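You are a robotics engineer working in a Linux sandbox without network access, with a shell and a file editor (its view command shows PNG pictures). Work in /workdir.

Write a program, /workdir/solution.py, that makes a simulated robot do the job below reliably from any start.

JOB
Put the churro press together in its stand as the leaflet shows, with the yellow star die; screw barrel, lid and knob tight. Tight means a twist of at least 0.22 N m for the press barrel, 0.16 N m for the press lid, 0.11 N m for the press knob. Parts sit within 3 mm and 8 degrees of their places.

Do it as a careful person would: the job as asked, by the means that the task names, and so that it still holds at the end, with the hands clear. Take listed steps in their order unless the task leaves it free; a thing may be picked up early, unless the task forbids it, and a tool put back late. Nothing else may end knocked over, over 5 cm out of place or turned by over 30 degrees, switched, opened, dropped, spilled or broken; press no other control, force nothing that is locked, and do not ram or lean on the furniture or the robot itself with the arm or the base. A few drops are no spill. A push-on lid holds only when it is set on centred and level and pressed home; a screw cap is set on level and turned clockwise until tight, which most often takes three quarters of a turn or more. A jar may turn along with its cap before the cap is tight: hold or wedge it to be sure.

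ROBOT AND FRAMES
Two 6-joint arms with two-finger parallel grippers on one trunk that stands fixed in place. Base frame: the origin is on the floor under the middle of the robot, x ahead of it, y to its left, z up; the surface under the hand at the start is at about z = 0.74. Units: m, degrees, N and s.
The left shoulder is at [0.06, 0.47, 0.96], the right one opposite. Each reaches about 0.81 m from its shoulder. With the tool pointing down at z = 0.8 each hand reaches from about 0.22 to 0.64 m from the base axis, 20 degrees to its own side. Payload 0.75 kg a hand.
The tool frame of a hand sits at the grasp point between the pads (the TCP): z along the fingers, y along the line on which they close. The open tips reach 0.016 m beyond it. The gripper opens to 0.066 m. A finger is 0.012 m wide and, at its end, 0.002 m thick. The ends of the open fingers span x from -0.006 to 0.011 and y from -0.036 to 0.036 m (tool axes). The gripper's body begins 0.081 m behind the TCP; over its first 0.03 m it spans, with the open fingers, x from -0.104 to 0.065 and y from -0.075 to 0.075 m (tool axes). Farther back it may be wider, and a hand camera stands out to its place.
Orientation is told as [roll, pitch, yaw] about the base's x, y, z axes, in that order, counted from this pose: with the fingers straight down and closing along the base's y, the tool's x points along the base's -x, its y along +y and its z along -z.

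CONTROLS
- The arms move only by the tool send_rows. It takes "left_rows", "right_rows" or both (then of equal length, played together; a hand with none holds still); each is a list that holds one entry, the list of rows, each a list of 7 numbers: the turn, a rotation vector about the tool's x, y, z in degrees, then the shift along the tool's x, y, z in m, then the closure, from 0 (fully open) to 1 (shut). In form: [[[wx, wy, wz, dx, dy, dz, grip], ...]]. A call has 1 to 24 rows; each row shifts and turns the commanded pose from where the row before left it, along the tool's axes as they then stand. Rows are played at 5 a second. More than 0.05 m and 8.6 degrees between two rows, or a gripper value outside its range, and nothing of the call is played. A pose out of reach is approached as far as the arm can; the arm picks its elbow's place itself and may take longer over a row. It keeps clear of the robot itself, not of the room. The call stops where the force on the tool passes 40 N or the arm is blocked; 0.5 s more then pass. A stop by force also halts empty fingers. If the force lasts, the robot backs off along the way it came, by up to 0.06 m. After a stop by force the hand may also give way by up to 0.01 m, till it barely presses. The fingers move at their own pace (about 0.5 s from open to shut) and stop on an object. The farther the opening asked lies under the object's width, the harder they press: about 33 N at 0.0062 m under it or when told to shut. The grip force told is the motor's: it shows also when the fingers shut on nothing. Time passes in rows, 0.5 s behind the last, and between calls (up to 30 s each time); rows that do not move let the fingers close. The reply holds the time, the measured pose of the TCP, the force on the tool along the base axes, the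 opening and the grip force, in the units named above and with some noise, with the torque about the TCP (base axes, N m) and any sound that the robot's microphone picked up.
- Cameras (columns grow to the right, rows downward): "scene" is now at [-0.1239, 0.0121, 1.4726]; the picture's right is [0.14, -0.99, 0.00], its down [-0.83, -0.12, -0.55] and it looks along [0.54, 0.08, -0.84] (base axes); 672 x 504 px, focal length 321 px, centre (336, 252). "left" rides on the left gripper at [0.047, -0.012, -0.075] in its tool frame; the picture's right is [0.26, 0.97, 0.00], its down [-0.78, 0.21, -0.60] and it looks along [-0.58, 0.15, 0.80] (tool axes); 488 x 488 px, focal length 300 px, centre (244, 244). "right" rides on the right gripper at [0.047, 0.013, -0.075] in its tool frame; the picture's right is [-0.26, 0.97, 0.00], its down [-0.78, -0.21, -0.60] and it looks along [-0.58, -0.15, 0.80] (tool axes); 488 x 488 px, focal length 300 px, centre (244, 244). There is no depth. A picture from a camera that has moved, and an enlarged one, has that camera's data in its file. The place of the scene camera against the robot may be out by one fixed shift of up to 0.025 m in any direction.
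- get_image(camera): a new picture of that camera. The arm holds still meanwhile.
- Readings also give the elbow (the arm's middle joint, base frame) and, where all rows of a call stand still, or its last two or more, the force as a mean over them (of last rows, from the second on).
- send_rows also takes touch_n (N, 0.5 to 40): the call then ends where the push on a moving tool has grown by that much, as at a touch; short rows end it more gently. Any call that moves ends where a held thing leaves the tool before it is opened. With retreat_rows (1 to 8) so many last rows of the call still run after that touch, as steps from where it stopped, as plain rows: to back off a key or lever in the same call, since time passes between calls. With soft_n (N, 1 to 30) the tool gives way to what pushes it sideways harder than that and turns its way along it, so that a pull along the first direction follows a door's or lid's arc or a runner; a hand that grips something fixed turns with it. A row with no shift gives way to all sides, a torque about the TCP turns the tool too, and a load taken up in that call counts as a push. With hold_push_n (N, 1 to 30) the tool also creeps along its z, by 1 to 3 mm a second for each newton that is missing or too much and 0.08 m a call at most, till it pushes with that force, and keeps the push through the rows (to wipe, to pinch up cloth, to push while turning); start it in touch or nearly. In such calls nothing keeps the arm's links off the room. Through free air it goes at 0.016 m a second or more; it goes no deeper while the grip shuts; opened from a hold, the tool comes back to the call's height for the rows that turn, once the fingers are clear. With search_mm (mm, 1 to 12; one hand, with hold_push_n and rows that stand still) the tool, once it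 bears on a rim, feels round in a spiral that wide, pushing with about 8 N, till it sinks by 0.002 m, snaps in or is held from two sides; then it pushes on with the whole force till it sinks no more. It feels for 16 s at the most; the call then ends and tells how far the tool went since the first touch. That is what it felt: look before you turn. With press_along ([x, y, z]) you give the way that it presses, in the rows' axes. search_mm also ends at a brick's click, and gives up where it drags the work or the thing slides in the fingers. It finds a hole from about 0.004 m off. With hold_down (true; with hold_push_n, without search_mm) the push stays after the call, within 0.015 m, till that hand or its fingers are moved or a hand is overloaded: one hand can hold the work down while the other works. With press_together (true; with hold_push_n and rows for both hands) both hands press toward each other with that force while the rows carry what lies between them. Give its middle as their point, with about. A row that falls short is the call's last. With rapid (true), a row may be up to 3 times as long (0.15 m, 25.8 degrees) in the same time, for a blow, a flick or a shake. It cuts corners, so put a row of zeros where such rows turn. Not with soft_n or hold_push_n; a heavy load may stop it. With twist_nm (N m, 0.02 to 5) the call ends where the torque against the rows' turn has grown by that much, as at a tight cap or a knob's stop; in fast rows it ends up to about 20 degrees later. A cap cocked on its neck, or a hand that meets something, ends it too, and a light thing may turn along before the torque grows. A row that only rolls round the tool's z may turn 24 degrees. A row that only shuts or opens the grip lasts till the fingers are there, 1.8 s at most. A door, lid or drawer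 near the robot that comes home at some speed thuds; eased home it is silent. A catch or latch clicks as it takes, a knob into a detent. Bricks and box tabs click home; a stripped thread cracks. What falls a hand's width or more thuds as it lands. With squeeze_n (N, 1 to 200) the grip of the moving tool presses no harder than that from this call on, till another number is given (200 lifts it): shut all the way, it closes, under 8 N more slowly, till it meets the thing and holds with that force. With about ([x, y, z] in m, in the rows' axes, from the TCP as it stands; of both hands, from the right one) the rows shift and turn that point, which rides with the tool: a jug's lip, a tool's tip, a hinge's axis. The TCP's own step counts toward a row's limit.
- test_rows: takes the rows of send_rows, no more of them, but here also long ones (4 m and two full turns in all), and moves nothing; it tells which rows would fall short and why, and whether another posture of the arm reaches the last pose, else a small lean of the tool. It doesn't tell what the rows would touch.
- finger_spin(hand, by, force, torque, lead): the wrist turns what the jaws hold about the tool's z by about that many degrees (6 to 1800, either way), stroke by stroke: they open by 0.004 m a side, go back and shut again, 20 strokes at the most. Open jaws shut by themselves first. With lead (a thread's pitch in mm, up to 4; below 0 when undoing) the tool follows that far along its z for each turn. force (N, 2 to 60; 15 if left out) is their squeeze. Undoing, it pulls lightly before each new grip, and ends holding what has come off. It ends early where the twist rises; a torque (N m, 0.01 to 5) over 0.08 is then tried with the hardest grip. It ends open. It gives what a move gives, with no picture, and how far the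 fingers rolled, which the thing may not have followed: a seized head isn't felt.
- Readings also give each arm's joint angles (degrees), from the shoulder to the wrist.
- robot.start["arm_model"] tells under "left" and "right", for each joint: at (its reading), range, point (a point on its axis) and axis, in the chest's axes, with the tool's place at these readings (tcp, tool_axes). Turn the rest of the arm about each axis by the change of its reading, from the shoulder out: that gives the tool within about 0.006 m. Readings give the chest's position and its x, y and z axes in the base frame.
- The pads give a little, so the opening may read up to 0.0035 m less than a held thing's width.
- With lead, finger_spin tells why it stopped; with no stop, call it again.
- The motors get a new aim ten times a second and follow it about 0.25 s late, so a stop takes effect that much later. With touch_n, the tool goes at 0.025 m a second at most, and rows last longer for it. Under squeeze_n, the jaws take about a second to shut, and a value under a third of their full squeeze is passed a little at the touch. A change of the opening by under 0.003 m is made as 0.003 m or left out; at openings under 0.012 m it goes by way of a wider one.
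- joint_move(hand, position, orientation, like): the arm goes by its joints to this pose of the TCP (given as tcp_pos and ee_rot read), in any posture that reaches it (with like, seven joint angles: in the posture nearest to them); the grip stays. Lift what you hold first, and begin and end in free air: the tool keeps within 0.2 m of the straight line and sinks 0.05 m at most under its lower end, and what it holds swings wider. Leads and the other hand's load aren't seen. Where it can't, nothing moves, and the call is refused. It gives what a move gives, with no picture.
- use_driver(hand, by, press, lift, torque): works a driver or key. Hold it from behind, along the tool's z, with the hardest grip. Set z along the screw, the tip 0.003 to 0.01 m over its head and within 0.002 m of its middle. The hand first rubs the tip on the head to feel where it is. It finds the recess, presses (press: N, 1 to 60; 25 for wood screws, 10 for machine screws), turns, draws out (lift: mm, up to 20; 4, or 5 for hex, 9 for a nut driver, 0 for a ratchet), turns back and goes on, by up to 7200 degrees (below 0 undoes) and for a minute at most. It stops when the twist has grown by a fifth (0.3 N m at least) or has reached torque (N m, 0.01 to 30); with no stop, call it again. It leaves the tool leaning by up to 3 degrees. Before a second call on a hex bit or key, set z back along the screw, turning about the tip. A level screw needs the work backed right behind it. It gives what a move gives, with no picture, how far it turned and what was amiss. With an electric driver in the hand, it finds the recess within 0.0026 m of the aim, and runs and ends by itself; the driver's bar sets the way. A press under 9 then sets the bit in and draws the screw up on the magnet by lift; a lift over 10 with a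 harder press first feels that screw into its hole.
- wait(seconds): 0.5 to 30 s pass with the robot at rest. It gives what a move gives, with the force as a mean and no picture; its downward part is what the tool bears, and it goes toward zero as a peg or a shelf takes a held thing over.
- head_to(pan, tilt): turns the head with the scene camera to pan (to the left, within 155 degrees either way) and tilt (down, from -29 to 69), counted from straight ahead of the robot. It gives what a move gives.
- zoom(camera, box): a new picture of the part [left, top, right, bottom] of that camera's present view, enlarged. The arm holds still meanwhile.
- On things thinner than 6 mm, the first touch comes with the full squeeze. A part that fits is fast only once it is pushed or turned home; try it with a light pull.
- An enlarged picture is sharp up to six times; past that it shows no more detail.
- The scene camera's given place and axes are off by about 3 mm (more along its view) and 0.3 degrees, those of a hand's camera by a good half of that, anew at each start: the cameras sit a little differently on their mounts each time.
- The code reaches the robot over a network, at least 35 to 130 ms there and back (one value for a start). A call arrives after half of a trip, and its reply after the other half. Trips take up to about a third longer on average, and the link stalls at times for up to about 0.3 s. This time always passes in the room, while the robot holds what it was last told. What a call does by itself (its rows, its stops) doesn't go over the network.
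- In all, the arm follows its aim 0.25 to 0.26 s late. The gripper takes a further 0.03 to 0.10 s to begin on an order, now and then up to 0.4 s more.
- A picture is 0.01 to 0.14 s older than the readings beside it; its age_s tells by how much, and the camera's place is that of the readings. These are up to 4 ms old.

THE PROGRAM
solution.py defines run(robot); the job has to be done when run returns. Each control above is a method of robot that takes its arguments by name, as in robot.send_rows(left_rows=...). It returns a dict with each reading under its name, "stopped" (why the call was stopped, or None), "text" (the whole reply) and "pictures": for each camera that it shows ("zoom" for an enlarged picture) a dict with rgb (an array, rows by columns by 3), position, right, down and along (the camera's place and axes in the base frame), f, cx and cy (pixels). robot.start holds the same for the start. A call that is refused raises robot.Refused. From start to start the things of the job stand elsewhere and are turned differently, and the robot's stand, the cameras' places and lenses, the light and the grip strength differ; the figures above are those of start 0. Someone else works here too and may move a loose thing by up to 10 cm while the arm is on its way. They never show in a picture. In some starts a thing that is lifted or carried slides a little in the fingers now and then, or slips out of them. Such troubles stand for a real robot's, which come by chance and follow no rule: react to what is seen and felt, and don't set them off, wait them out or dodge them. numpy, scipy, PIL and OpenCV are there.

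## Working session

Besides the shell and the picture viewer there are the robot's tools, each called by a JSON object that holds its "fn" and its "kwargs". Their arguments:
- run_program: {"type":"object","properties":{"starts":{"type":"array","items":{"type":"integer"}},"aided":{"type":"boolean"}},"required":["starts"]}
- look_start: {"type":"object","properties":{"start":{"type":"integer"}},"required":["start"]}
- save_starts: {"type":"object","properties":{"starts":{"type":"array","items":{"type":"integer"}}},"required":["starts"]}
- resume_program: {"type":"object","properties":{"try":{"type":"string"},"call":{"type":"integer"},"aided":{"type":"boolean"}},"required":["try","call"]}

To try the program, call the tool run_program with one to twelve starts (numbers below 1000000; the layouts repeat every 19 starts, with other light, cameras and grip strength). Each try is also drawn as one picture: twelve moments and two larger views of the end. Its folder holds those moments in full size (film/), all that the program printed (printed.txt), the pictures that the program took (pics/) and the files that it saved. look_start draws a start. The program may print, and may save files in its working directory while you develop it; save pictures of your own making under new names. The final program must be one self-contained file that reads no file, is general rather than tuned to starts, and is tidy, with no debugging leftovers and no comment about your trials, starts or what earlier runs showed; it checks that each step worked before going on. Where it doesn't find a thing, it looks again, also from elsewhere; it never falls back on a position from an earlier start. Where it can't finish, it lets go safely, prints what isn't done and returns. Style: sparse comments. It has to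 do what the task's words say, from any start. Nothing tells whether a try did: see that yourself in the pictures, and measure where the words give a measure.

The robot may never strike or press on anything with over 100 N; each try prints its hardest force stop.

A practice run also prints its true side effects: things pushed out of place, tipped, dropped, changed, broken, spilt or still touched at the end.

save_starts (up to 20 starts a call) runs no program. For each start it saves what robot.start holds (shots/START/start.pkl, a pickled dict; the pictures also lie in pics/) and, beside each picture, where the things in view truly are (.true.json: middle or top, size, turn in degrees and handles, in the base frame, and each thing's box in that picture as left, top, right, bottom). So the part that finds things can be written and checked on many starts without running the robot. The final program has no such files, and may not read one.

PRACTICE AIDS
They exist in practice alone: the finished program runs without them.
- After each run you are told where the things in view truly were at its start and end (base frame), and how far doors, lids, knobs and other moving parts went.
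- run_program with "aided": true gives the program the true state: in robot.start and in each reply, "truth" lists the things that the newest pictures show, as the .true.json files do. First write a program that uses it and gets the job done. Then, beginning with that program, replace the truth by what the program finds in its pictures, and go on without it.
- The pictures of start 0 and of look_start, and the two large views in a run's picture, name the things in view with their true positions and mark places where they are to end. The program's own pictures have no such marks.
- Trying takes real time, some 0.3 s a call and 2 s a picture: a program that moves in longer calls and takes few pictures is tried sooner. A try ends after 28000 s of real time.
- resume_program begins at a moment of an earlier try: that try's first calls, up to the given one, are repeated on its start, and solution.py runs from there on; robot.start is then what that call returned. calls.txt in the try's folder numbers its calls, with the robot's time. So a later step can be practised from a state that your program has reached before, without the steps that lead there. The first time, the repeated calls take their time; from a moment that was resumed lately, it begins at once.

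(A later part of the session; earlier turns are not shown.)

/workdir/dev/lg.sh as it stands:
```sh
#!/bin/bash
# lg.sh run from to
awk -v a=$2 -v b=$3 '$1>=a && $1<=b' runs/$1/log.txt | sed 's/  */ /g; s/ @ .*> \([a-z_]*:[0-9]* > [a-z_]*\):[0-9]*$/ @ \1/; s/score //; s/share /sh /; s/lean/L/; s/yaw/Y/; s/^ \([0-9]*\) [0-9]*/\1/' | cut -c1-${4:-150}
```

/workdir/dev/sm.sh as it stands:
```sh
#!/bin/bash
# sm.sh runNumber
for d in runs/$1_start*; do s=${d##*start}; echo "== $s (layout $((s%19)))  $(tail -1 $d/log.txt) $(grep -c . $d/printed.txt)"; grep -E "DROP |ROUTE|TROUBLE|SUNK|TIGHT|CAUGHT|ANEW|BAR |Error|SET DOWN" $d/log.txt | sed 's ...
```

{"fn": "run_program", "kwargs": {"starts": [171,173,174,175,177,178,182,183,184,185,186,189], "aided": true}}

```text
start 171: the program ran to its end; ended at 1789 s after 1300 calls; force stops 1, the hardest at 40 N; side effects: none; picture: runs/047_start171/film.png
truly, at the start (base frame, m): press stand middle [0.506, 0.087, 0.765], turned 68.0 degrees; nozzle ring middle [0.483, 0.27, 0.758], turned -90.0 degrees; star die middle [0.495, 0.436, 0.759], turned 73.0 degrees; sealing ring middle [0.483, 0.38, 0.756], turned -90.0 degrees; press piston middle [0.445, -0.316, 0.838], turned -177.0 degrees; handle bar middle [0.388, -0.11, 0.754], turned -90.0 degrees; press barrel middle [0.488, -0.065, 0.811], turned -90.0 degrees; press lid middle [0.483, -0.15, 0.757], turned -90.0 degrees; press knob middle [0.551, -0.167, 0.753], turned -34.0 degrees; flat die middle [0.393, 0.25, 0.758], turned -90.0 degrees; nozzle tray middle [0.438, 0.33, 0.749], turned -90.0 degrees; barrel tray middle [0.438, -0.15, 0.749], turned -90.0 degrees; round die middle [0.393, 0.41, 0.758], turned -90.0 degrees; churro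 press leaflet middle [0.732, 0.056, 0.873], turned -95.0 degrees
truly, at the end (base frame, m): press stand middle [0.299, 0.112, 0.765], turned 69.0 degrees; nozzle ring middle [0.299, 0.113, 0.792], turned -172.0 degrees; star die middle [0.298, 0.113, 0.783], turned 116.0 degrees; sealing ring middle [0.298, 0.113, 0.794], turned -117.0 degrees; handle bar middle [0.298, 0.114, 0.97], turned 69.0 degrees; press barrel middle [0.299, 0.113, 0.861], turned 73.0 degrees; press lid middle [0.299, 0.113, 0.929], turned 63.0 degrees; press knob middle [0.298, 0.113, 0.991], turned -90.0 degrees; round die middle [0.393, 0.41, 0.758], turned -90.0 degrees; nozzle tray middle [0.438, 0.33, 0.749], turned -90.0 degrees; flat die middle [0.393, 0.25, 0.758], turned -90.0 degrees
Trying again: the piston does not sit right.
Trying again: the left arm was stopped.
The press is assembled.

start 173: the program ran to its end; ended at 1534 s after 1177 calls; force stops 0; side effects: none; picture: runs/047_start173/film.png
truly, at the start (base frame, m): press stand middle [0.484, -0.013, 0.765], turned -95.0 degrees; nozzle ring middle [0.475, 0.133, 0.758], turned 82.0 degrees; star die middle [0.311, 0.27, 0.749], turned 45.0 degrees; sealing ring middle [0.483, 0.28, 0.756], turned -90.0 degrees; press piston middle [0.53, -0.418, 0.838], turned 57.0 degrees; handle bar middle [0.388, -0.21, 0.754], turned -90.0 degrees; press barrel middle [0.445, -0.16, 0.811], turned -32.0 degrees; press lid middle [0.421, -0.437, 0.751], turned 103.0 degrees; press knob middle [0.327, -0.32, 0.753], turned 85.0 degrees; barrel tray middle [0.438, -0.25, 0.749], turned -90.0 degrees; flat die middle [0.393, 0.15, 0.758], turned -90.0 degrees; nozzle tray middle [0.438, 0.23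, 0.749], turned -90.0 degrees; round die middle [0.393, 0.31, 0.758], turned -90.0 degrees; churro press leaflet middle [0.735, -0.02, 0.873], turned -96.0 degrees
truly, at the end (base frame, m): press stand middle [0.289, -0.041, 0.765], turned -95.0 degrees; nozzle ring middle [0.289, -0.041, 0.792], turned 83.0 degrees; star die middle [0.29, -0.04, 0.783], turned -85.0 degrees; sealing ring middle [0.289, -0.042, 0.794], turned -71.0 degrees; handle bar middle [0.289, -0.042, 0.97], turned -95.0 degrees; press barrel middle [0.289, -0.041, 0.861], turned 117.0 degrees; press lid middle [0.289, -0.041, 0.929], turned -55.0 degrees; press knob middle [0.289, -0.041, 0.991], turned 43.0 degrees; round die middle [0.395, 0.312, 0.758], turned -90.0 degrees; barrel tray middle [0.438, -0.25, 0.749], turned -90.0 degrees; nozzle tray middle [0.44, 0.232, 0.749], turned -90.0 degrees
The press is assembled.

start 174: the program ran to its end; ended at 1359 s after 1034 calls; force stops 0; side effects: none; picture: runs/047_start174/film.png
truly, at the start (base frame, m): press stand middle [0.329, -0.011, 0.765], turned -3.0 degrees; nozzle ring middle [0.452, 0.164, 0.758], turned 47.0 degrees; star die middle [0.343, 0.23, 0.758], turned -90.0 degrees; sealing ring middle [0.433, 0.28, 0.756], turned -90.0 degrees; press piston middle [0.424, -0.428, 0.838], turned -12.0 degrees; handle bar middle [0.338, -0.21, 0.754], turned -90.0 degrees; press barrel middle [0.444, -0.146, 0.811], turned -69.0 degrees; press lid middle [0.292, -0.417, 0.751], turned 98.0 degrees; press knob middle [0.479, -0.425, 0.753], turned -166.0 degrees; flat die middle [0.343, 0.15, 0.758], turned -90.0 degrees; nozzle tray middle [0.388, 0.23, 0.749], turned -90.0 degrees; round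 die middle [0.343, 0.31, 0.758], turned -90.0 degrees; barrel tray middle [0.388, -0.25, 0.749], turned -90.0 degrees; churro press leaflet middle [0.687, -0.044, 0.873], turned -93.0 degrees
truly, at the end (base frame, m): press stand middle [0.291, -0.05, 0.765], turned -3.0 degrees; nozzle ring middle [0.291, -0.051, 0.792], turned -5.0 degrees; press piston middle [0.292, -0.05, 0.89], turned -138.0 degrees; handle bar middle [0.292, -0.05, 0.97], turned -3.0 degrees; press barrel middle [0.291, -0.051, 0.861], turned 84.0 degrees; press lid middle [0.291, -0.051, 0.929], turned -67.0 degrees; press knob middle [0.292, -0.05, 0.991], turned -128.0 degrees; round die middle [0.342, 0.311, 0.758], turned -90.0 degrees; barrel tray middle [0.388, -0.254, 0.749], turned -89.0 degrees; nozzle tray middle [0.387, 0.231, 0.749], turned -90.0 degrees
The press is assembled.

start 175: the program ran to its end; ended at 1449 s after 1100 calls; force stops 0; side effects: none; picture: runs/047_start175/film.png
truly, at the start (base frame, m): press stand middle [0.377, 0.08, 0.765], turned -173.0 degrees; nozzle ring middle [0.503, 0.302, 0.758], turned 176.0 degrees; star die middle [0.31, 0.349, 0.749], turned 72.0 degrees; sealing ring middle [0.483, 0.38, 0.756], turned -90.0 degrees; press piston middle [0.52, -0.327, 0.838], turned 138.0 degrees; handle bar middle [0.383, -0.084, 0.754], turned 107.0 degrees; press barrel middle [0.491, -0.061, 0.811], turned -90.0 degrees; press lid middle [0.487, -0.146, 0.757], turned -90.0 degrees; press knob middle [0.347, -0.331, 0.753], turned 36.0 degrees; barrel tray middle [0.442, -0.146, 0.749], turned -90.0 degrees; flat die middle [0.393, 0.25, 0.758], turned -90.0 degrees
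truly, at the end (base frame, m): press stand middle [0.314, 0.121, 0.765], turned -172.0 degrees; nozzle ring middle [0.314, 0.122, 0.792], turned 126.0 degrees; star die middle [0.313, 0.122, 0.783], turned -15.0 degrees; handle bar middle [0.313, 0.123, 0.97], turned 6.0 degrees; press barrel middle [0.314, 0.122, 0.861], turned 101.0 degrees; press lid middle [0.314, 0.122, 0.929], turned 64.0 degrees; press knob middle [0.313, 0.122, 0.991], turned 67.0 degrees; round die middle [0.393, 0.41, 0.758], turned -90.0 degrees; nozzle tray middle [0.438, 0.33, 0.749], turned -90.0 degrees; flat die middle [0.393, 0.25, 0.758], turned -90.0 degrees
The press is assembled.

start 177: the program ran to its end; ended at 1552 s after 1188 calls; force stops 0; side effects: none; picture: runs/047_start177/film.png
truly, at the start (base frame, m): press stand middle [0.519, 0.055, 0.765], turned 96.0 degrees; nozzle ring middle [0.475, 0.249, 0.758], turned 8.0 degrees; star die middle [0.325, 0.312, 0.75], turned 151.0 degrees; sealing ring middle [0.483, 0.33, 0.756], turned -90.0 degrees; press piston middle [0.506, -0.371, 0.838], turned -98.0 degrees; handle bar middle [0.388, -0.152, 0.754], turned -93.0 degrees; press barrel middle [0.491, -0.113, 0.811], turned -93.0 degrees; press lid middle [0.467, -0.215, 0.757], turned -21.0 degrees; press knob middle [0.427, -0.382, 0.753], turned -90.0 degrees; barrel tray middle [0.436, -0.195, 0.749], turned -93.0 degrees; flat die middle [0.393, 0.2, 0.758], turned -90.0 degrees; nozzle tray middle [0.438, 0.28, 0.749], turned -90.0 degrees; round die middle [0.393, 0.36, 0.758], turned -90.0 degrees
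truly, at the end (base frame, m): press stand middle [0.289, 0.073, 0.765], turned 99.0 degrees; nozzle ring middle [0.289, 0.073, 0.792], turned -24.0 degrees; handle bar middle [0.289, 0.073, 0.97], turned 99.0 degrees; press barrel middle [0.289, 0.073, 0.861], turned 53.0 degrees; press lid middle [0.289, 0.073, 0.929], turned 159.0 degrees; press knob middle [0.289, 0.072, 0.991], turned 95.0 degrees; round die middle [0.393, 0.365, 0.758], turned -90.0 degrees; nozzle tray middle [0.438, 0.286, 0.749], turned -90.0 degrees; flat die middle [0.393, 0.205, 0.758], turned -90.0 degrees
The press is assembled.

start 178: the program ran to its end; ended at 1670 s after 1239 calls; force stops 0; side effects: none; picture: runs/047_start178/film.png
truly, at the start (base frame, m): press stand middle [0.294, 0.042, 0.765], turned -76.0 degrees; nozzle ring middle [0.383, 0.22, 0.758], turned -90.0 degrees; star die middle [0.254, 0.284, 0.755], turned -81.0 degrees; sealing ring middle [0.383, 0.33, 0.756], turned -90.0 degrees; press piston middle [0.217, -0.378, 0.838], turned -133.0 degrees; handle bar middle [0.288, -0.16, 0.754], turned -90.0 degrees; press barrel middle [0.402, -0.172, 0.768], turned 79.0 degrees; press lid middle [0.424, -0.384, 0.751], turned 105.0 degrees; press knob middle [0.227, -0.297, 0.753], turned -85.0 degrees; flat die middle [0.293, 0.2, 0.758], turned -90.0 degrees; nozzle tray middle [0.338, 0.28, 0.749], turned -90.0 degrees; churro press leaflet middle [0.637, 0.028, 0.873], turned -92.0 degrees; barrel tray middle [0.338, -0.2, 0.749], turned -90.0 degrees; round die middle [0.293, 0.36, 0.758], turned -90.0 degrees
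truly, at the end (base frame, m): press stand middle [0.294, 0.042, 0.765], turned -76.0 degrees; nozzle ring middle [0.294, 0.042, 0.792], turned -78.0 degrees; handle bar middle [0.293, 0.041, 0.97], turned 104.0 degrees; press barrel middle [0.294, 0.042, 0.861], turned 121.0 degrees; press lid middle [0.294, 0.042, 0.929], turned 142.0 degrees; press knob middle [0.293, 0.042, 0.991], turned 61.0 degrees; round die middle [0.293, 0.36, 0.758], turned -90.0 degrees; nozzle tray middle [0.338, 0.28, 0.749], turned -90.0 degrees; yellow t-shirt middle [0.591, 0.518, 0.777], its own corners (two of the hem, then the upper outer ends) [[0.588, 0.522, 0.769], [0.597, 0.513, 0.746], [0.612, 0.587, 0.746], [0.602, 0.438, 0.766]], the middle of its top edge [0.653, 0.522, 0.75], 21% lying open; flat die middle [0.293, 0.2, 0.758], turned -90.0 degrees; white wash basket middle [0.598, 0.525, 0.78], turned 0.0 degrees; barrel tray middle [0.338, -0.2, 0.749], turned -90.0 degrees
Trying again: the ring is not where it was.
The press is assembled.

start 182: the program ran to its end; ended at 1789 s after 1358 calls; force stops 0; side effects: churro bar is still touched; picture: runs/047_start182/film.png
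truly, at the start (base frame, m): press stand middle [0.577, 0.028, 0.765], turned 80.0 degrees; nozzle ring middle [0.533, 0.22, 0.758], turned -90.0 degrees; star die middle [0.375, 0.299, 0.75], turned 126.0 degrees; sealing ring middle [0.533, 0.33, 0.756], turned -90.0 degrees; press piston middle [0.581, -0.374, 0.838], turned 49.0 degrees; handle bar middle [0.438, -0.16, 0.754], turned -90.0 degrees; press barrel middle [0.56, -0.107, 0.811], turned -117.0 degrees; press lid middle [0.51, -0.233, 0.757], turned 108.0 degrees; press knob middle [0.362, -0.275, 0.753], turned -176.0 degrees; barrel tray middle [0.488, -0.2, 0.749], turned -90.0 degrees; flat die middle [0.443, 0.2, 0.758], turned -90.0 degrees; nozzle tray middle [0.488, 0.28, 0.749], turned -90.0 degrees; round die middle [0.443, 0.36, 0.758], turned -90.0 degrees
truly, at the end (base frame, m): press stand middle [0.3, 0.121, 0.764], turned 87.0 degrees; nozzle ring middle [0.299, 0.121, 0.79], turned -154.0 degrees; star die middle [0.299, 0.12, 0.781], turned 138.0 degrees; sealing ring middle [0.298, 0.121, 0.792], turned -168.0 degrees; press piston middle [0.295, 0.121, 0.888], turned 43.0 degrees; handle bar middle [0.291, 0.121, 1.004], turned -92.0 degrees; press barrel middle [0.296, 0.121, 0.859], turned 79.0 degrees; press lid middle [0.294, 0.121, 0.927], turned -138.0 degrees; press knob middle [0.362, -0.275, 0.753], turned -176.0 degrees; flat die middle [0.443, 0.2, 0.758], turned -90.0 degrees; nozzle tray middle [0.488, 0.28, 0.749], turned -90.0 degrees; round die middle [0.443, 0.36, 0.758], turned -90.0 degrees; barrel tray middle [0.488, -0.2, 0.749], turned -90.0 degrees
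Trying again: the die is nowhere to be seen.
Trying again: the bar sits badly in the hand.
Trying again: the bar does not go into its place.
Trying again: there is no room to set the bar down.
Trying again: there is no room to set the bar down.
Trying again: there is no room to set the bar down.
Trying again: there is no room to set the bar down.
Trying again: there is no room to set the bar down.
Stopped: there is no room to set the bar down. Not done: fit the bar, fit the knob, square the bar.
Trying again: there is no room to set the bar down.
Trying again: there is no room to set the bar down.
Trying again: there is no room to set the bar down.
Trying again: there is no room to set the bar down.
Trying again: there is no room to set the bar down.
Trying again: there is no room to set the bar down.
Trying again: there is no room to set the bar down.
The hands are not clear: there is no room to set the bar down.

start 183: the program ran to its end; ended at 1615 s after 1172 calls; force stops 0; side effects: none; picture: runs/047_start183/film.png
truly, at the start (base frame, m): press stand middle [0.43, -0.002, 0.765], turned -179.0 degrees; nozzle ring middle [0.504, 0.17, 0.758], turned 177.0 degrees; star die middle [0.418, 0.237, 0.756], turned 114.0 degrees; sealing ring middle [0.533, 0.28, 0.756], turned -90.0 degrees; press piston middle [0.535, -0.262, 0.844], turned -174.0 degrees; handle bar middle [0.438, -0.21, 0.754], turned -90.0 degrees; press barrel middle [0.538, -0.165, 0.811], turned -90.0 degrees; press lid middle [0.553, -0.408, 0.751], turned 26.0 degrees; press knob middle [0.41, -0.318, 0.759], turned 151.0 degrees; barrel tray middle [0.488, -0.25, 0.749], turned -90.0 degrees; flat die middle [0.443, 0.15, 0.758], turned -90.0 degrees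; nozzle tray middle [0.488, 0.23, 0.749], turned -90.0 degrees; round die middle [0.443, 0.31, 0.758], turned -90.0 degrees
truly, at the end (base frame, m): press stand middle [0.326, -0.037, 0.765], turned -177.0 degrees; nozzle ring middle [0.326, -0.037, 0.792], turned 2.0 degrees; star die middle [0.326, -0.037, 0.783], turned 71.0 degrees; sealing ring middle [0.325, -0.037, 0.794], turned -76.0 degrees; handle bar middle [0.326, -0.038, 0.97], turned 2.0 degrees; press barrel middle [0.326, -0.037, 0.861], turned 127.0 degrees; press lid middle [0.326, -0.037, 0.929], turned 169.0 degrees; press knob middle [0.326, -0.038, 0.991], turned -178.0 degrees; round die middle [0.443, 0.31, 0.758], turned -90.0 degrees
Trying again: the right arm was stopped.
The press is assembled.

start 184: the program ran to its end; ended at 1452 s after 954 calls; force stops 0; side effects: none; picture: runs/047_start184/film.png
truly, at the start (base frame, m): press stand middle [0.481, 0.143, 0.765], turned 177.0 degrees; nozzle ring middle [0.454, 0.318, 0.758], turned 14.0 degrees; star die middle [0.259, 0.412, 0.749], turned -107.0 degrees; sealing ring middle [0.433, 0.43, 0.756], turned -90.0 degrees; press piston middle [0.321, -0.193, 0.844], turned 56.0 degrees; handle bar middle [0.341, -0.07, 0.754], turned -90.0 degrees; press barrel middle [0.443, -0.051, 0.811], turned -90.0 degrees; press lid middle [0.401, -0.176, 0.757], turned 103.0 degrees; press knob middle [0.256, -0.174, 0.753], turned -53.0 degrees; barrel tray middle [0.393, -0.136, 0.749], turned -90.0 degrees; flat die middle [0.343, 0.3, 0.758], turned -90.0 degrees; nozzle tray middle [0.388, 0.38, 0.749], turned -90.0 degrees; round die middle [0.343, 0.46, 0.758], turned -90.0 degrees; churro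 press leaflet middle [0.682, 0.106, 0.873], turned -87.0 degrees
truly, at the end (base frame, m): press stand middle [0.367, 0.175, 0.765], turned 177.0 degrees; nozzle ring middle [0.367, 0.175, 0.792], turned -6.0 degrees; star die middle [0.367, 0.174, 0.783], turned -115.0 degrees; sealing ring middle [0.367, 0.174, 0.794], turned -148.0 degrees; handle bar middle [0.368, 0.174, 0.97], turned -4.0 degrees; press barrel middle [0.367, 0.175, 0.861], turned 78.0 degrees; press lid middle [0.367, 0.175, 0.929], turned -67.0 degrees; press knob middle [0.256, -0.174, 0.753], turned -53.0 degrees; round die middle [0.343, 0.46, 0.758], turned -90.0 degrees; nozzle tray middle [0.388, 0.38, 0.749], turned -90.0 degrees; flat die middle [0.343, 0.3, 0.758], turned -90.0 degrees
Trying again: the left arm was stopped.
Trying again: the barrel is not where it was.
Trying again: the barrel is not where it was.
Trying again: the knob is not where it was.
Trying again: the knob is not where it was.
Trying again: the knob is not where it was.
Trying again: the knob is not where it was.
Trying again: the knob is not where it was.
Trying again: the knob is not where it was.
Trying again: the knob is not where it was.
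Stopped: the knob is not where it was. Not done: fit the knob, square the bar.

start 185: the program ran to its end; ended at 1499 s after 1115 calls; force stops 0; side effects: none; picture: runs/047_start185/film.png
truly, at the start (base frame, m): press stand middle [0.474, -0.012, 0.765], turned 92.0 degrees; nozzle ring middle [0.426, 0.169, 0.758], turned -91.0 degrees; star die middle [0.404, 0.343, 0.755], turned -2.0 degrees; sealing ring middle [0.428, 0.279, 0.756], turned -91.0 degrees; press piston middle [0.269, -0.294, 0.838], turned 43.0 degrees; handle bar middle [0.338, -0.21, 0.754], turned -90.0 degrees; press barrel middle [0.443, -0.181, 0.811], turned 83.0 degrees; press lid middle [0.454, -0.273, 0.757], turned -171.0 degrees; press knob middle [0.359, -0.416, 0.753], turned 118.0 degrees; barrel tray middle [0.388, -0.25, 0.749], turned -90.0 degrees; flat die middle [0.336, 0.15, 0.758], turned -91.0 degrees; nozzle tray middle [0.382, 0.229, 0.749], turned -91.0 degrees; round die middle [0.338, 0.31, 0.758], turned -91.0 degrees; churro press leaflet middle [0.683, -0.021, 0.873], turned -88.0 degrees
truly, at the end (base frame, m): press stand middle [0.287, -0.049, 0.765], turned 89.0 degrees; nozzle ring middle [0.287, -0.05, 0.792], turned -92.0 degrees; star die middle [0.286, -0.05, 0.783], turned -32.0 degrees; press piston middle [0.286, -0.051, 0.89], turned -125.0 degrees; handle bar middle [0.286, -0.05, 0.97], turned 89.0 degrees; press barrel middle [0.287, -0.05, 0.861], turned -145.0 degrees; press lid middle [0.287, -0.05, 0.929], turned -13.0 degrees; press knob middle [0.286, -0.051, 0.991], turned 142.0 degrees; round die middle [0.338, 0.311, 0.758], turned -91.0 degrees; barrel tray middle [0.388, -0.251, 0.749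], turned -90.0 degrees; nozzle tray middle [0.382, 0.23, 0.749], turned -91.0 degrees
Trying again: the lid is not where it was.
The press is assembled.

start 186: the program ran to its end; ended at 1544 s after 1150 calls; force stops 0; side effects: none; picture: runs/047_start186/film.png
truly, at the start (base frame, m): press stand middle [0.504, 0.001, 0.765], turned -81.0 degrees; nozzle ring middle [0.494, 0.212, 0.758], turned 95.0 degrees; star die middle [0.385, 0.23, 0.758], turned -90.0 degrees; sealing ring middle [0.475, 0.279, 0.756], turned -90.0 degrees; press piston middle [0.51, -0.424, 0.838], turned 179.0 degrees; handle bar middle [0.388, -0.21, 0.754], turned -90.0 degrees; press barrel middle [0.469, -0.174, 0.768], turned -148.0 degrees; press lid middle [0.371, -0.432, 0.751], turned -16.0 degrees; press knob middle [0.278, -0.313, 0.753], turned 152.0 degrees; flat die middle [0.384, 0.15, 0.758], turned -90.0 degrees; barrel tray middle [0.438, -0.25, 0.749], turned -90.0 degrees; nozzle tray middle [0.43, 0.229, 0.749], turned -90.0 degrees; round die middle [0.385, 0.31, 0.758], turned -90.0 degrees
truly, at the end (base frame, m): press stand middle [0.294, -0.05, 0.765], turned -80.0 degrees; nozzle ring middle [0.294, -0.05, 0.792], turned 39.0 degrees; star die middle [0.293, -0.05, 0.783], turned -71.0 degrees; press piston middle [0.294, -0.05, 0.89], turned 55.0 degrees; handle bar middle [0.293, -0.051, 0.97], turned 101.0 degrees; press barrel middle [0.294, -0.05, 0.861], turned -90.0 degrees; press lid middle [0.294, -0.05, 0.929], turned -149.0 degrees; press knob middle [0.294, -0.05, 0.991], turned 143.0 degrees; round die middle [0.387, 0.311, 0.758], turned -90.0 degrees; barrel tray middle [0.438, -0.25, 0.749],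 turned -90.0 degrees; nozzle tray middle [0.432, 0.231, 0.749], turned -90.0 degrees
Trying again: the bar is not where it was.
The press is assembled.

start 189: the program ran to its end; ended at 790 s after 605 calls; force stops 0; side effects: none; picture: runs/047_start189/film.png
truly, at the start (base frame, m): press stand middle [0.367, 0.139, 0.765], turned -20.0 degrees; nozzle ring middle [0.419, 0.36, 0.758], turned -162.0 degrees; star die middle [0.343, 0.38, 0.758], turned -90.0 degrees; sealing ring middle [0.433, 0.43, 0.756], turned -90.0 degrees; press piston middle [0.507, -0.199, 0.838], turned -159.0 degrees; handle bar middle [0.338, -0.06, 0.754], turned -90.0 degrees; press barrel middle [0.431, 0.002, 0.811], turned -146.0 degrees; press lid middle [0.466, -0.284, 0.751], turned 160.0 degrees; press knob middle [0.305, -0.174, 0.759], turned -26.0 degrees; flat die middle [0.343, 0.3, 0.758], turned -90.0 degrees; barrel tray middle [0.388, -0.1, 0.749], turned -90.0 degrees; nozzle tray middle [0.388, 0.38, 0.749], turned -90.0 degrees; round die middle [0.343, 0.46, 0.758], turned -90.0 degrees; churro press leaflet middle [0.687, 0.09, 0.873], turned -100.0 degrees
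truly, at the end (base frame, m): press stand middle [0.35, 0.154, 0.765], turned -21.0 degrees; nozzle ring middle [0.311, 0.149, 0.822], turned 60.0 degrees; star die middle [0.319, 0.149, 0.827], turned -58.0 degrees; sealing ring middle [0.309, 0.148, 0.822], turned -31.0 degrees; press piston middle [0.276, -0.328, 0.838], turned -101.0 degrees; handle bar middle [0.338, -0.06, 0.754], turned -90.0 degrees; press barrel middle [0.251, 0.139, 0.79], turned -105.0 degrees; press lid middle [0.466, -0.284, 0.751], turned 160.0 degrees; press knob middle [0.305, -0.174, 0.759], turned -26.0 degrees; round die middle [0.343, 0.46, 0.758], turned -90.0 degrees; nozzle tray middle [0.388, 0.38, 0.749], turned -90.0 degrees; flat die middle [0.343, 0.3, 0.758], turned -90.0 degrees
Trying again: the barrel is not where it was.
Trying again: the press has come out of its stand.
Trying again: the press has come out of its stand.
Trying again: the press has come out of its stand.
Trying again: the press has come out of its stand.
Trying again: the press has come out of its stand.
Trying again: the press has come out of its stand.
Stopped: the press has come out of its stand. Not done: fit the piston, fit the lid, fit the bar, fit the knob, square the bar.
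```

```bash
cd /workdir && dev/sm.sh 047 | grep -A1 -E "== (171|182|184|189)" | cut -c1-1100; grep -n "TROUBLE" runs/047_start189/log.txt | head -2
```

```text
== 171 (layout 0)  1300  1789 END cpu 155 3
167 ring 0.1;219 die 1.3;269 seal 1.7;315 relay;360 barrel -2.8;454 TIGHT barrel;534 piston -3.6;540 !! the piston does not sit right @ mount:1962 > inspect:1855;620 piston -2.9;666 relay;734 lid -0.0;839 TIGHT lid;907 bar -0.7;953 relay;1002 knob -0.5;1006 CAUGHT True;1195 !! the left arm was stopped @press>play;1237 TIGHT knob;1248 BAR askew -43.9;1272 BAR askew 13.9;1297 BAR askew 0.6;
--
== 182 (layout 11)  1358  1789 END cpu 186 17
241 ring -0.0;315 !! the die is nowhere to be seen @locate>hunt;421 die 0.3;466 seal 1.2;511 relay;557 barrel 0.5;674 TIGHT barrel;755 piston -3.2;802 relay;869 lid 0.3;967 TIGHT lid;1012 bar 28.4;1039 bar 25.0;1060 bar 24.9;1099 bar -3.6;1103 !! the bar sits badly in the hand @ mount:1956 > insert:1761;1124 relay;1184 bar 4.0;1214 bar 5.0;1245 bar 5.6;1279 bar -3.2;1312 bar 12.0;1336 bar 23.3;1356 bar 28.7;1357 !! the bar does not go into its place @ mount:1956 > insert:1773;1358 !! there is no room to set the bar down @unload>set_down;1358 !! there is no room to set the bar down @unload>set_down;1358 !! there is no room to set the bar down @unload>set_down;1358 !! there is no room to set the bar down @unload>set_down;1358 !! there is no room to set the bar down @unload>set_down;1358 !! there is no room to set the bar down @unload>set_down;1358 !! there is no room to set the bar down @unload>set_down;1358 !! there is no room to set the bar down @unload>set_down;1358 !! there is no room to set the bar down @unload>set_down;1358 !! there is no room to set the bar down @unload>set_down
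--
== 184 (layout 13)   954  1452 END cpu 279 11
150 ring -0.1;198 die 0.1;242 seal 0.2;291 relay;315 !! the left arm was stopped @follow>play;334 !! the barrel is not where it was @pick>hover;346 !! the barrel is not where it was @pick>hover;391 barrel 0.3;502 TIGHT barrel;576 piston -2.9;620 relay;690 lid -0.3;790 TIGHT lid;850 bar -3.5;867 !! the knob is not where it was @pick>hover;879 !! the knob is not where it was @pick>hover;891 !! the knob is not where it was @pick>hover;903 !! the knob is not where it was @pick>hover;915 !! the knob is not where it was @pick>hover;927 !! the knob is not where it was @pick>hover;939 !! the knob is not where it was @pick>hover;951 !! the knob is not where it was @pick>hover;
--
== 189 (layout 18)   605   790 END cpu 114 8
145 ring 0.2;193 die 0.0;236 seal 0.2;283 relay;326 barrel -0.0;440 TIGHT barrel;506 piston 50.9;522 !! the barrel is not where it was @insert>sight_seat;539 relay;549 !! the press has come out of its stand @ mount:1953;558 !! the press has come out of its stand @ mount:1953;567 !! the press has come out of its stand @ mount:1953;576 !! the press has come out of its stand @ mount:1953;585 !! the press has come out of its stand @ mount:1953;594 !! the press has come out of its stand @ mount:1953;603 !! the press has come out of its stand @ mount:1953;
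581: 522   706 TROUBLE the barrel is not where it was @ mount:1956 > insert:1762 > sight_seat:1752
611: 549   742 TROUBLE the press has come out of its stand @ mount:1953
```

```bash
cd /workdir && dev/lg.sh 047_start189 466 512 170 | grep -v "line up"
```

```text
467 see piston scene 0.80 sh 0.97 chi 0.4 [-0.24 0.34 0.70 0.11 -0.43 0.00] (506.7 -197.7 775.3 L 0.8 Y -0)
467 in hand piston 9.9 (-124.6 -0.5 -83.6 L 60.0 Y -97) TRUE@467 [0.506, -0.199, 0.872] y-160 t0
469 travel right [ 70. 34. 54. -24. 37. 27.] miss [ 0.15 0.55 0.5 -0.14 0.14 0.43]
470 see stand scene 0.95 sh 0.53 chi 0.2 [-0.16 -0.01 0.19 0.09 0.03 -0.01] (349.4 155.7 740.2 L 0.1 Y 160)
470 hidden stand right
471 see barrel scene 0.91 sh 0.67 chi 0.0 [-0.06 -0.06 0.11 0.02 0.01 0.00] (349.5 155.6 796.3 L 0.1 Y 109)
471 hidden barrel right
472 see piston right 0.80 sh 0.14 chi 4.6 [-0.12 -0.13 -2.23 0.97 -0.48 -0.03] (346.7 153.9 934.7 L 0.1 Y -51)
473 see piston scene 0.81 sh 0.61 chi 15.9 [-0.02 0.82 1.40 0.69 -0.72 -0.02] (346.8 154.7 938.1 L 0.1 Y -50)
473 in hand piston 9.9 (-124.1 -0.4 -83.7 L 59.6 Y -97) TRUE@473 [0.349, 0.154, 1.034] y150 t1
480 lower [ 0.07 0.40 -0.61 0.19 -0.25 0.03] pushed 0.0 [9.6, 28.6, 5.1]
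481 lower [ 0.07 0.41 -12.21 0.19 -0.25 0.03] pushed 1.0 [9.0, 27.9, 5.8]
482 lower [-0.19 0.15 -11.62 0.07 -0.24 0.06] pushed 1.7 [8.2, 23.9, 3.3]
483 lower [-0.06 0.19 -8.80 0.16 -0.30 0.07] pushed 0.0 [8.7, 26.9, 5.4]
484 lower [-0.31 0.02 -8.92 0.05 -0.29 0.09] pushed 1.5 [6.9, 22.7, 3.1]
485 lower [-0.47 -0.47 -8.33 -0.03 -0.23 0.10] pushed 2.2 [8.8, 26.1, 4.8]
486 lower [-0.10 0.48 -4.18 0.16 -0.31 0.10] pushed 0.0 [9.6, 27.3, 5.0]
487 lower [-0.55 0.29 -4.37 0.08 -0.26 0.21] pushed 1.5 [8.9, 26.6, 3.8]
488 lower [-0.73 -0.09 -2.20 -0.00 -0.20 0.13] pushed 0.2 [8.8, 26.3, 4.7]
489 lower [-0.80 0.64 -0.05 0.11 -0.22 0.22] pushed 0.0 [9.5, 27.1, 3.1]
490 lower [-0.17 1.15 -104.32 0.11 -0.42 0.31] pushed 0.0 [8.5, 28.8, 3.1]
491 lower [-0.41 0.76 -100.13 -0.08 -0.35 0.36] pushed 0.5 [8.6, 26.2, 4.3]
492 lower [-0.35 1.09 -94.61 -0.10 -0.40 0.41] pushed 0.0 [9.5, 26.0, 3.0]
493 lower [-0.48 0.34 -90.69 -0.31 -0.38 0.57] pushed 0.9 [8.7, 22.8, 2.1]
494 lower [-0.47 0.64 -85.47 -0.38 -0.34 0.61] pushed 0.1 [7.5, 23.2, 2.0]
495 lower [-0.86 0.66 -82.19 -0.65 -0.21 0.66] pushed 1.9 [6.1, 19.6, 1.7]
496 lower [-0.74 0.99 -77.47 -0.75 -0.21 0.70] pushed 1.7 [7.2, 18.2, 3.0]
497 lower [-0.65 0.18 -75.04 -0.89 -0.10 0.82] pushed 4.6 [5.4, 16.6, 3.9]
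498 lower [-0.48 0.40 -70.65 -1.08 -0.04 0.77] pushed 4.9 [4.9, 14.7, 2.2]
499 lower [-0.45 0.91 -65.92 -1.15 0.01 0.80] pushed 4.7 [4.8, 14.6, 2.4]
500 lower [-0.78 -0.17 -64.56 -1.51 0.15 0.85] pushed 8.9 [3.8, 9.0, 4.6]
501 lower [-0.42 0.49 -59.88 -1.57 0.19 0.97] pushed 8.9 [2.7, 9.4, 4.1]
502 lower [-0.02 0.71 -56.38 -1.75 0.26 0.91] pushed 10.3 [3.0, 7.7, 3.9]
503 lower [-0.94 0.10 -54.40 -2.05 0.48 0.94] pushed 13.7 [0.5, 3.4, 5.6]
504 lower [-0.73 -0.08 -48.94 -2.03 0.47 0.96] pushed 12.6 [1.8, 4.1, 6.6]
505 lower [-0.53 -0.10 -42.77 -2.04 0.41 0.99] pushed 10.6 [1.3, 4.2, 4.5]
506 lower [-1.12 -2.17 -41.88 -2.52 0.75 0.72] pushed 15.4 [1.5, 4.4, 6.4]
506 SUNK piston left 50.9 (-0.3 -2.3 111.9 L 2.6 Y 149)
508 travel right [ 70. 33. 53. -23. 38. 26.] miss [-0. -0.02 0.33 0.07 -0.03 0.14]
509 variants 0.68 -> 0.68 sh 0.54
509 see stand scene 0.68 sh 0.53 chi 0.5 [-0.23 0.02 0.08 0.07 -0.00 -0.01] (349.3 155.7 740.1 L 0.1 Y 160)
509 hidden stand right
510 variants 0.02 -> 0.12 sh 0.74
510 see barrel scene 0.02 sh 0.68 chi 0.8 [ 0.18 -0.04 0.19 -0.00 0.13 0.00] (349.7 155.6 796.4 L 0.1 Y 109)
510 hidden barrel right
511 travel right [ 68. 39. 41. -19. 43. 21.] miss [ 0.13 0.22 0.11 -0.22 0.1 0.42]
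512 variants 0.68 -> 0.68 sh 0.54
512 see stand scene 0.68 sh 0.53 chi 0.5 [-0.26 0.01 0.12 0.06 0.03 0.01] (349.3 155.7 740.1 L 0.1 Y 160)
512 hidden stand right
```

```bash
cd /workdir && dev/lg.sh 047_start171 526 560 170 | grep -v "line up"
```

```text
526 lower [-0.07 -0.41 -0.05 -2.33 1.40 0.48] pushed 0.7 [1.8, 2.7, 6.5]
527 lower [-0.06 -0.33 -9.75 -2.33 1.40 0.48] pushed 0.0 [0.7, 1.6, 6.2]
528 lower [ 0.15 -0.18 -7.87 -2.42 1.44 0.48] pushed 0.0 [0.5, 3.6, 5.9]
529 lower [-0.14 -0.05 -6.34 -2.33 1.40 0.48] pushed 0.0 [1.1, 2.7, 5.4]
530 lower [-0.13 -0.05 -5.24 -2.33 1.40 0.48] pushed 0.1 [0.8, 2.0, 6.0]
531 lower [ 0.07 0.08 -3.82 -2.23 1.36 0.48] pushed 0.0 [1.6, 3.3, 6.1]
532 lower [ 0.18 -0.17 -2.55 -2.33 1.40 0.48] pushed 0.0 [2.5, 2.4, 5.8]
533 lower [-0.01 0.02 -1.14 -2.33 1.40 0.48] pushed 0.0 [1.2, 2.9, 5.8]
534 lower [-0.01 -0.29 0.55 -2.33 1.40 0.48] pushed 0.0 [1.1, 2.9, 5.0]
534 SUNK piston left -3.6 (0.3 -0.1 57.5 L 2.7 Y -120)
539 variants 0.57 -> 0.62 sh 0.35
539 see piston right 0.57 sh 0.36 chi 8.9 [ 0.86 -0.07 -3.79 -1.64 0.23 0.00] (305.4 112.4 788.2 L 1.7 Y -52)
540 see piston scene 0.74 sh 0.38 chi 52.1 [-1.70 -2.24 -1.36 2.15 0.22 -0.27] (303.2 110.2 788.2 L 1.1 Y -52)
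540 SITS piston (-2.6 0.4 48.2 L 1.1 Y -121) TRUE@540 [0.296, 0.109, 0.892] y132 t3
540 TROUBLE the piston does not sit right @ mount:1962 > inspect:1855
543 travel right [ -5. -22. 108. -0. 94. -5.] miss [ 0.2 0.12 -0.36 -0.22 0.43 -0.11]
549 see stand scene 0.97 sh 0.53 chi 0.0 [-0.07 -0.00 0.17 0.03 -0.02 0.02] (304.5 112.5 740.1 L 0.0 Y 69)
549 see tray scene 0.92 sh 1.00 chi 0.2 [-0.01 -0.08 0.34 -0.35 -0.64 -0.29] (443.7 330.4 740.3 L 0.7 Y 89)
549 see second tray scene 0.83 sh 1.00 chi 0.2 [-1.29 0.46 1.94 -0.30 -0.47 -0.15] (440.2 -149.3 741.9 L 0.6 Y 90)
549 see lid scene 0.93 sh 1.00 chi 0.0 [-0.07 0.02 0.07 0.01 0.02 -0.00] (487.2 -150.6 746.1 L 0.1 Y -0)
549 see bar scene 0.93 sh 1.00 chi 0.1 [-0.15 0.01 0.20 -0.03 -0.06 -0.03] (392.4 -110.1 746.2 L 0.2 Y 90)
549 see green die scene 0.90 sh 1.00 chi 0.1 [ 0.20 0.08 -0.35 -0.06 0.10 -0.00] (399.8 250.1 748.0 L 0.1 Y -0)
549 see white die scene 0.98 sh 1.00 chi 0.0 [-0.00 0.02 -0.00 0.01 -0.03 -0.00] (400.1 409.9 748.9 L 0.2 Y -0)
549 see knob scene 0.78 sh 0.86 chi 0.1 [ 2.64 -0.64 -2.80 0.01 -0.17 0.00] (555.9 -167.9 739.0 L 2.3 Y 0)
549 see piston holder scene 0.72 sh 1.00 chi 0.0 [ 1.61 -0.60 -1.99 0.36 0.55 -0.00] (492.3 -235.7 744.6 L 0.8 Y 0)
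549 see die holder scene 0.96 sh 1.00 chi 0.0 [ 0.13 0.05 -0.06 0.20 -0.50 -0.00] (396.6 327.8 750.2 L 0.6 Y -0)
550 see piston scene 0.76 sh 0.38 chi 3.2 [ 0.41 1.20 1.24 0.48 -0.38 -0.27] (303.6 111.4 789.4 L 1.5 Y -52)
551 see ring scene 0.86 sh 0.35 chi 52.0 [-0.49 0.27 -0.04 -0.04 -0.06 -2.56] (304.3 112.4 779.9 L 0.1 Y 6)
551 PLAN piston left tilt 15 cost 1.2 (direct 1.2, first 0.8 last 0.4) 0
553 travel left [-49. 7. 92. -10. 76. 51.] miss [-0.05 -0.17 1.4 0.16 -0.89 0.05]
554 see piston left 0.78 sh 0.42 chi 13.7 [ 0.81 -1.74 7.19 -0.97 -1.45 -0.59] (304.0 109.0 795.5 L 1.1 Y -53)
554 PICK piston (303.9 110.9 792.6 L 1.8 Y -53) TRUE@554 [0.296, 0.109, 0.892] y132 t3
560 lower [-0.64 -3.37 -11.29 -0.14 0.23 -0.29] pushed 0.0 [1.9, -1.7, 6.8]
```

```bash
cd /workdir && dev/lg.sh 047_start184 857 892 170 | grep -E "knob|travel|variants" | head -40; ls runs/047_start184/fit | grep -E "^08[6-9]"
```

```text
857 STEP mount knob cpu 182
858 travel left [ 4. -23. 111. 0. 92. 4.] miss [-0.75 -0.28 2.2 0.21 -1.83 -0.54]
864 see knob scene 0.74 sh 0.85 chi 0.1 [-0.48 -0.21 0.72 -0.02 0.04 -0.11] (373.1 217.2 778.4 L 70.4 Y 178)
864 PLAN knob left tilt 15 cost 6.2 (direct inf, first 0.8 last 0.5) (282.5 51.5 740.0 L 0.0 Y 0)
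866 travel left [ -4. 30. 126. -79. 59. 149.] miss [-0.36 2.17 -0.01 -1.29 -0.52 2.17]
867 variants 0.27 -> 0.34 sh 0.84
867 see knob left 0.27 sh 0.82 chi 5882.9 [-19.51 -4.84 -5.84 0.71 0.01 -0.14] (354.0 212.5 771.9 L 69.7 Y 178)
867 TROUBLE the knob is not where it was @ pick:1632 > hover
870 travel left [ 4. -22. 111. -0. 92. 4.] miss [-0.3 -0.09 2.2 -0.08 -1.8 -0.4 ]
876 FIND knob scene 0.76 (373.7 217.5 777.9 L 70.2 Y 179) TRUE@876 [0.256, -0.174, 0.753] y-53 t0
876 PLAN knob left tilt 30 cost 6.2 (direct 6.4, first 0.8 last 0.5) (370.0 55.0 740.0 L 0.0 Y 0)
878 travel left [-11. 21. 126. -67. 46. -51.] miss [-0.2 2.11 0.03 -1.98 -0.7 2.63]
879 variants 0.25 -> 0.27 sh 1.00
879 see knob left 0.25 sh 1.00 chi 1498.7 [-3.69 15.06 -0.34 1.35 0.10 -0.35] (370.0 232.6 777.6 L 68.8 Y 179)
879 TROUBLE the knob is not where it was @ pick:1632 > hover
882 travel left [ 4. -23. 111. 0. 92. 4.] miss [-0.46 -0.36 2.38 0.11 -1.92 -0.56]
888 FIND knob scene 0.73 (373.7 217.5 777.8 L 70.1 Y 179) TRUE@888 [0.256, -0.174, 0.753] y-53 t0
888 PLAN knob left tilt 30 cost 6.2 (direct 6.4, first 0.9 last 0.5) (373.5 55.0 740.0 L 0.0 Y 0)
890 travel left [-10. 25. 119. -58. 55. 110.] miss [-0.41 1.81 0.13 -1.14 -1.06 1.52]
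891 variants 0.19 -> 0.34 sh 0.89
891 see knob left 0.19 sh 0.89 chi 217.0 [ 9.15 6.14 -22.22 -0.92 0.02 0.00] (382.8 223.7 755.6 L 71.0 Y 179)
891 TROUBLE the knob is not where it was @ pick:1632 > hover
0864_scene_die holder.jpg
0864_scene_green die.jpg
0864_scene_knob.jpg
0864_scene_piston holder.jpg
0864_scene_second tray.jpg
0864_scene_stand.jpg
0864_scene_tray.jpg
0864_scene_white die.jpg
0864_survey.jpg
0867_left_knob.jpg
0876_scene_die holder.jpg
0876_scene_green die.jpg
0876_scene_piston holder.jpg
0876_scene_second tray.jpg
0876_scene_stand.jpg
0876_scene_tray.jpg
0876_scene_white die.jpg
0876_survey.jpg
0879_left_knob.jpg
0888_scene_die holder.jpg
0888_scene_green die.jpg
0888_scene_piston holder.jpg
0888_scene_second tray.jpg
0888_scene_stand.jpg
0888_scene_tray.jpg
0888_scene_white die.jpg
0888_survey.jpg
0891_left_knob.jpg
```

```bash
cd /workdir && grep -E "STAND|TOW|FIND die" runs/047_start182/log.txt | cut -c1-170; ls runs/047_start182/fit | grep survey | head -8;  dev/lg.sh 047_start184 313 347 170 | grep -E "barrel|STOP|variants"
```

```text
  13    11 FIND die scene None TRUE@13 [0.375, 0.299, 0.75] y126 t8
  13    11 FIND die holder scene 0.97 (443.7 288.8 751.4 lean 0.0 yaw -0) None
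  71   160 FIND die scene None TRUE@71 [0.375, 0.299, 0.75] y126 t8
  71   160 STAND (578.2 26.4 740.0 lean 0.0 yaw 80) TRUE@71 [0.577, 0.028, 0.765] y80 t0
  71   160 TOW left tilt 50 cost 6.6 [-271.19   63.63   -0.01] 70 [-36.  54.  69. -61.  29.  86.]
 105   210 FIND die scene None TRUE@105 [0.375, 0.299, 0.75] y126 t8
 105   210 STAND (507.1 42.0 740.0 lean 0.0 yaw 84) TRUE@105 [0.506, 0.044, 0.765] y84 t0
 105   210 TOW left tilt 30 cost 3.5 [-196.59   41.     -0.  ] 70 [-44.  46.  76. -17.  33.  38.]
 135   252 FIND die scene None TRUE@135 [0.375, 0.299, 0.75] y126 t8
 135   252 STAND (438.3 53.2 740.0 lean 0.0 yaw 86) TRUE@135 [0.437, 0.055, 0.765] y86 t0
 135   252 TOW left tilt 15 cost 1.4 [-131.35   33.27   -0.  ] 135 [-51.  42.  78.  -1.  46.  17.]
 170   301 FIND die scene None TRUE@170 [0.375, 0.299, 0.75] y126 t8
 170   301 STAND (299.8 79.8 740.0 lean 0.0 yaw 87) TRUE@170 [0.3, 0.081, 0.764] y87 t2
 170   301 TOW left tilt 0 cost 0.1 [ 3.67 38.21 -0.  ] 38 [-57.  31. 100.   5.  51. -54.]
 198   341 FIND die scene None TRUE@198 [0.375, 0.299, 0.75] y126 t8
 254   401 FIND die scene None TRUE@254 [0.375, 0.299, 0.75] y126 t8
 259   411 FIND die left None TRUE@259 [0.375, 0.299, 0.75] y126 t8
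 264   415 FIND die left None TRUE@264 [0.375, 0.299, 0.75] y126 t8
 270   425 FIND die right None TRUE@270 [0.375, 0.299, 0.75] y126 t8
 276   433 FIND die right None TRUE@276 [0.375, 0.299, 0.75] y126 t8
 282   441 FIND die right None TRUE@282 [0.375, 0.299, 0.75] y126 t8
 288   447 FIND die left None TRUE@288 [0.375, 0.299, 0.75] y126 t8
 295   457 FIND die right None TRUE@295 [0.375, 0.299, 0.75] y126 t8
 302   468 FIND die left None TRUE@302 [0.375, 0.299, 0.75] y126 t8
 308   478 FIND die right None TRUE@308 [0.375, 0.299, 0.75] y126 t8
 315   490 FIND die left None TRUE@315 [0.375, 0.299, 0.75] y126 t8
 325   500 FIND die scene None TRUE@325 [0.375, 0.299, 0.75] y126 t8
 330   509 FIND die left None TRUE@330 [0.375, 0.299, 0.75] y126 t8
 336   517 FIND die left None TRUE@336 [0.375, 0.299, 0.75] y126 t8
 343   529 FIND die right None TRUE@343 [0.375, 0.299, 0.75] y126 t8
 348   533 FIND die right None TRUE@348 [0.375, 0.299, 0.75] y126 t8
 354   542 FIND die right None TRUE@354 [0.375, 0.299, 0.75] y126 t8
 360   550 FIND die left None TRUE@360 [0.375, 0.299, 0.75] y126 t8
 365   554 FIND die left None TRUE@365 [0.375, 0.299, 0.75] y126 t8
 371   565 FIND die right None TRUE@371 [0.375, 0.299, 0.75] y126 t8
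 376   569 FIND die right None TRUE@376 [0.375, 0.299, 0.75] y126 t8
 382   578 FIND die left 0.94 (377.8 298.1 743.2 lean 7.5 yaw -0) TRUE@382 [0.375, 0.299, 0.75] y126 t8
0013_survey.jpg
0071_survey.jpg
0105_survey.jpg
0135_survey.jpg
0170_survey.jpg
0198_survey.jpg
0254_survey.jpg
0325_survey.jpg
313 CLOSED barrel 44.5 33.3 [ 0.68 0.09 0.93 -0.27 -0.35 0.31]
314 STOP left stopped in row 8 (left hand): the held thing left the tool; the commanded pose is now the measured one left joints allow a turn about the tool's z of: [170.
331 FIND barrel scene 0.60 (377.7 -7.8 771.1 L 91.4 Y 179) TRUE@331 [0.306, 0.072, 0.805] y-70 t0
331 PLAN barrel left tilt 75 cost 7.3 (direct inf, first 1.2 last 0.2) (415.5 293.0 746.0 L 0.0 Y 0)
334 variants 0.16 -> 0.15 sh 0.75
334 see barrel left 0.16 sh 0.76 chi 926.6 [-0.77 -12.37 -3.64 1.44 -0.03 -0.40] (376.9 -20.2 767.4 L 89.9 Y 179)
334 TROUBLE the barrel is not where it was @ pick:1632 > hover
343 FIND barrel scene 0.60 (377.6 -7.8 771.7 L 91.4 Y 179) TRUE@343 [0.306, 0.072, 0.805] y-70 t0
343 PLAN barrel left tilt 75 cost 8.3 (direct inf, first 1.2 last 0.2) (415.5 293.0 746.0 L 0.0 Y 0)
346 variants 0.15 -> 0.17 sh 0.76
346 see barrel left 0.15 sh 0.76 chi 993.7 [ 9.79 -12.13 -7.04 5.59 -0.08 -0.76] (387.4 -19.9 764.6 L 85.8 Y 179)
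346 TROUBLE the barrel is not where it was @ pick:1632 > hover
```

```bash
cd /workdir && grep -E "FIND knob" runs/047_start184/log.txt | cut -c1-150 | head -14; python3 - <<'E'
import cv2,numpy as np
a=cv2.imread('runs/047_start184/fit/0876_survey.jpg');b=cv2.imread('runs/047_start182/fit/0135_survey.jpg')
print(a.shape)
cv2.imwrite('v/a.png',cv2.resize(np.vstack([a[150:950],b[150:950]]),None,fx=.62,fy=.62,interpolation=cv2.INTER_AREA))
E
```

```text
  13    11 FIND knob scene None TRUE@13 [0.256, -0.174, 0.753] y-53 t0
  71   167 FIND knob scene None TRUE@71 [0.256, -0.174, 0.753] y-53 t0
 105   218 FIND knob scene 0.77 (373.7 217.2 777.0 lean 70.2 yaw 178) TRUE@105 [0.256, -0.174, 0.753] y-53 t0
 876  1278 FIND knob scene 0.76 (373.7 217.5 777.9 lean 70.2 yaw 179) TRUE@876 [0.256, -0.174, 0.753] y-53 t0
 888  1305 FIND knob scene 0.73 (373.7 217.5 777.8 lean 70.1 yaw 179) TRUE@888 [0.256, -0.174, 0.753] y-53 t0
 900  1332 FIND knob scene 0.75 (373.7 217.6 777.6 lean 70.1 yaw 179) TRUE@900 [0.256, -0.174, 0.753] y-53 t0
 912  1356 FIND knob scene 0.76 (373.8 217.6 777.7 lean 70.2 yaw 179) TRUE@912 [0.256, -0.174, 0.753] y-53 t0
 924  1379 FIND knob scene 0.76 (373.6 217.5 778.0 lean 70.2 yaw 179) TRUE@924 [0.256, -0.174, 0.753] y-53 t0
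 936  1407 FIND knob scene 0.75 (373.7 217.6 778.0 lean 70.1 yaw 179) TRUE@936 [0.256, -0.174, 0.753] y-53 t0
 948  1434 FIND knob scene 0.74 (373.9 217.6 777.7 lean 70.3 yaw 179) TRUE@948 [0.256, -0.174, 0.753] y-53 t0
(1008, 2016, 3)
```

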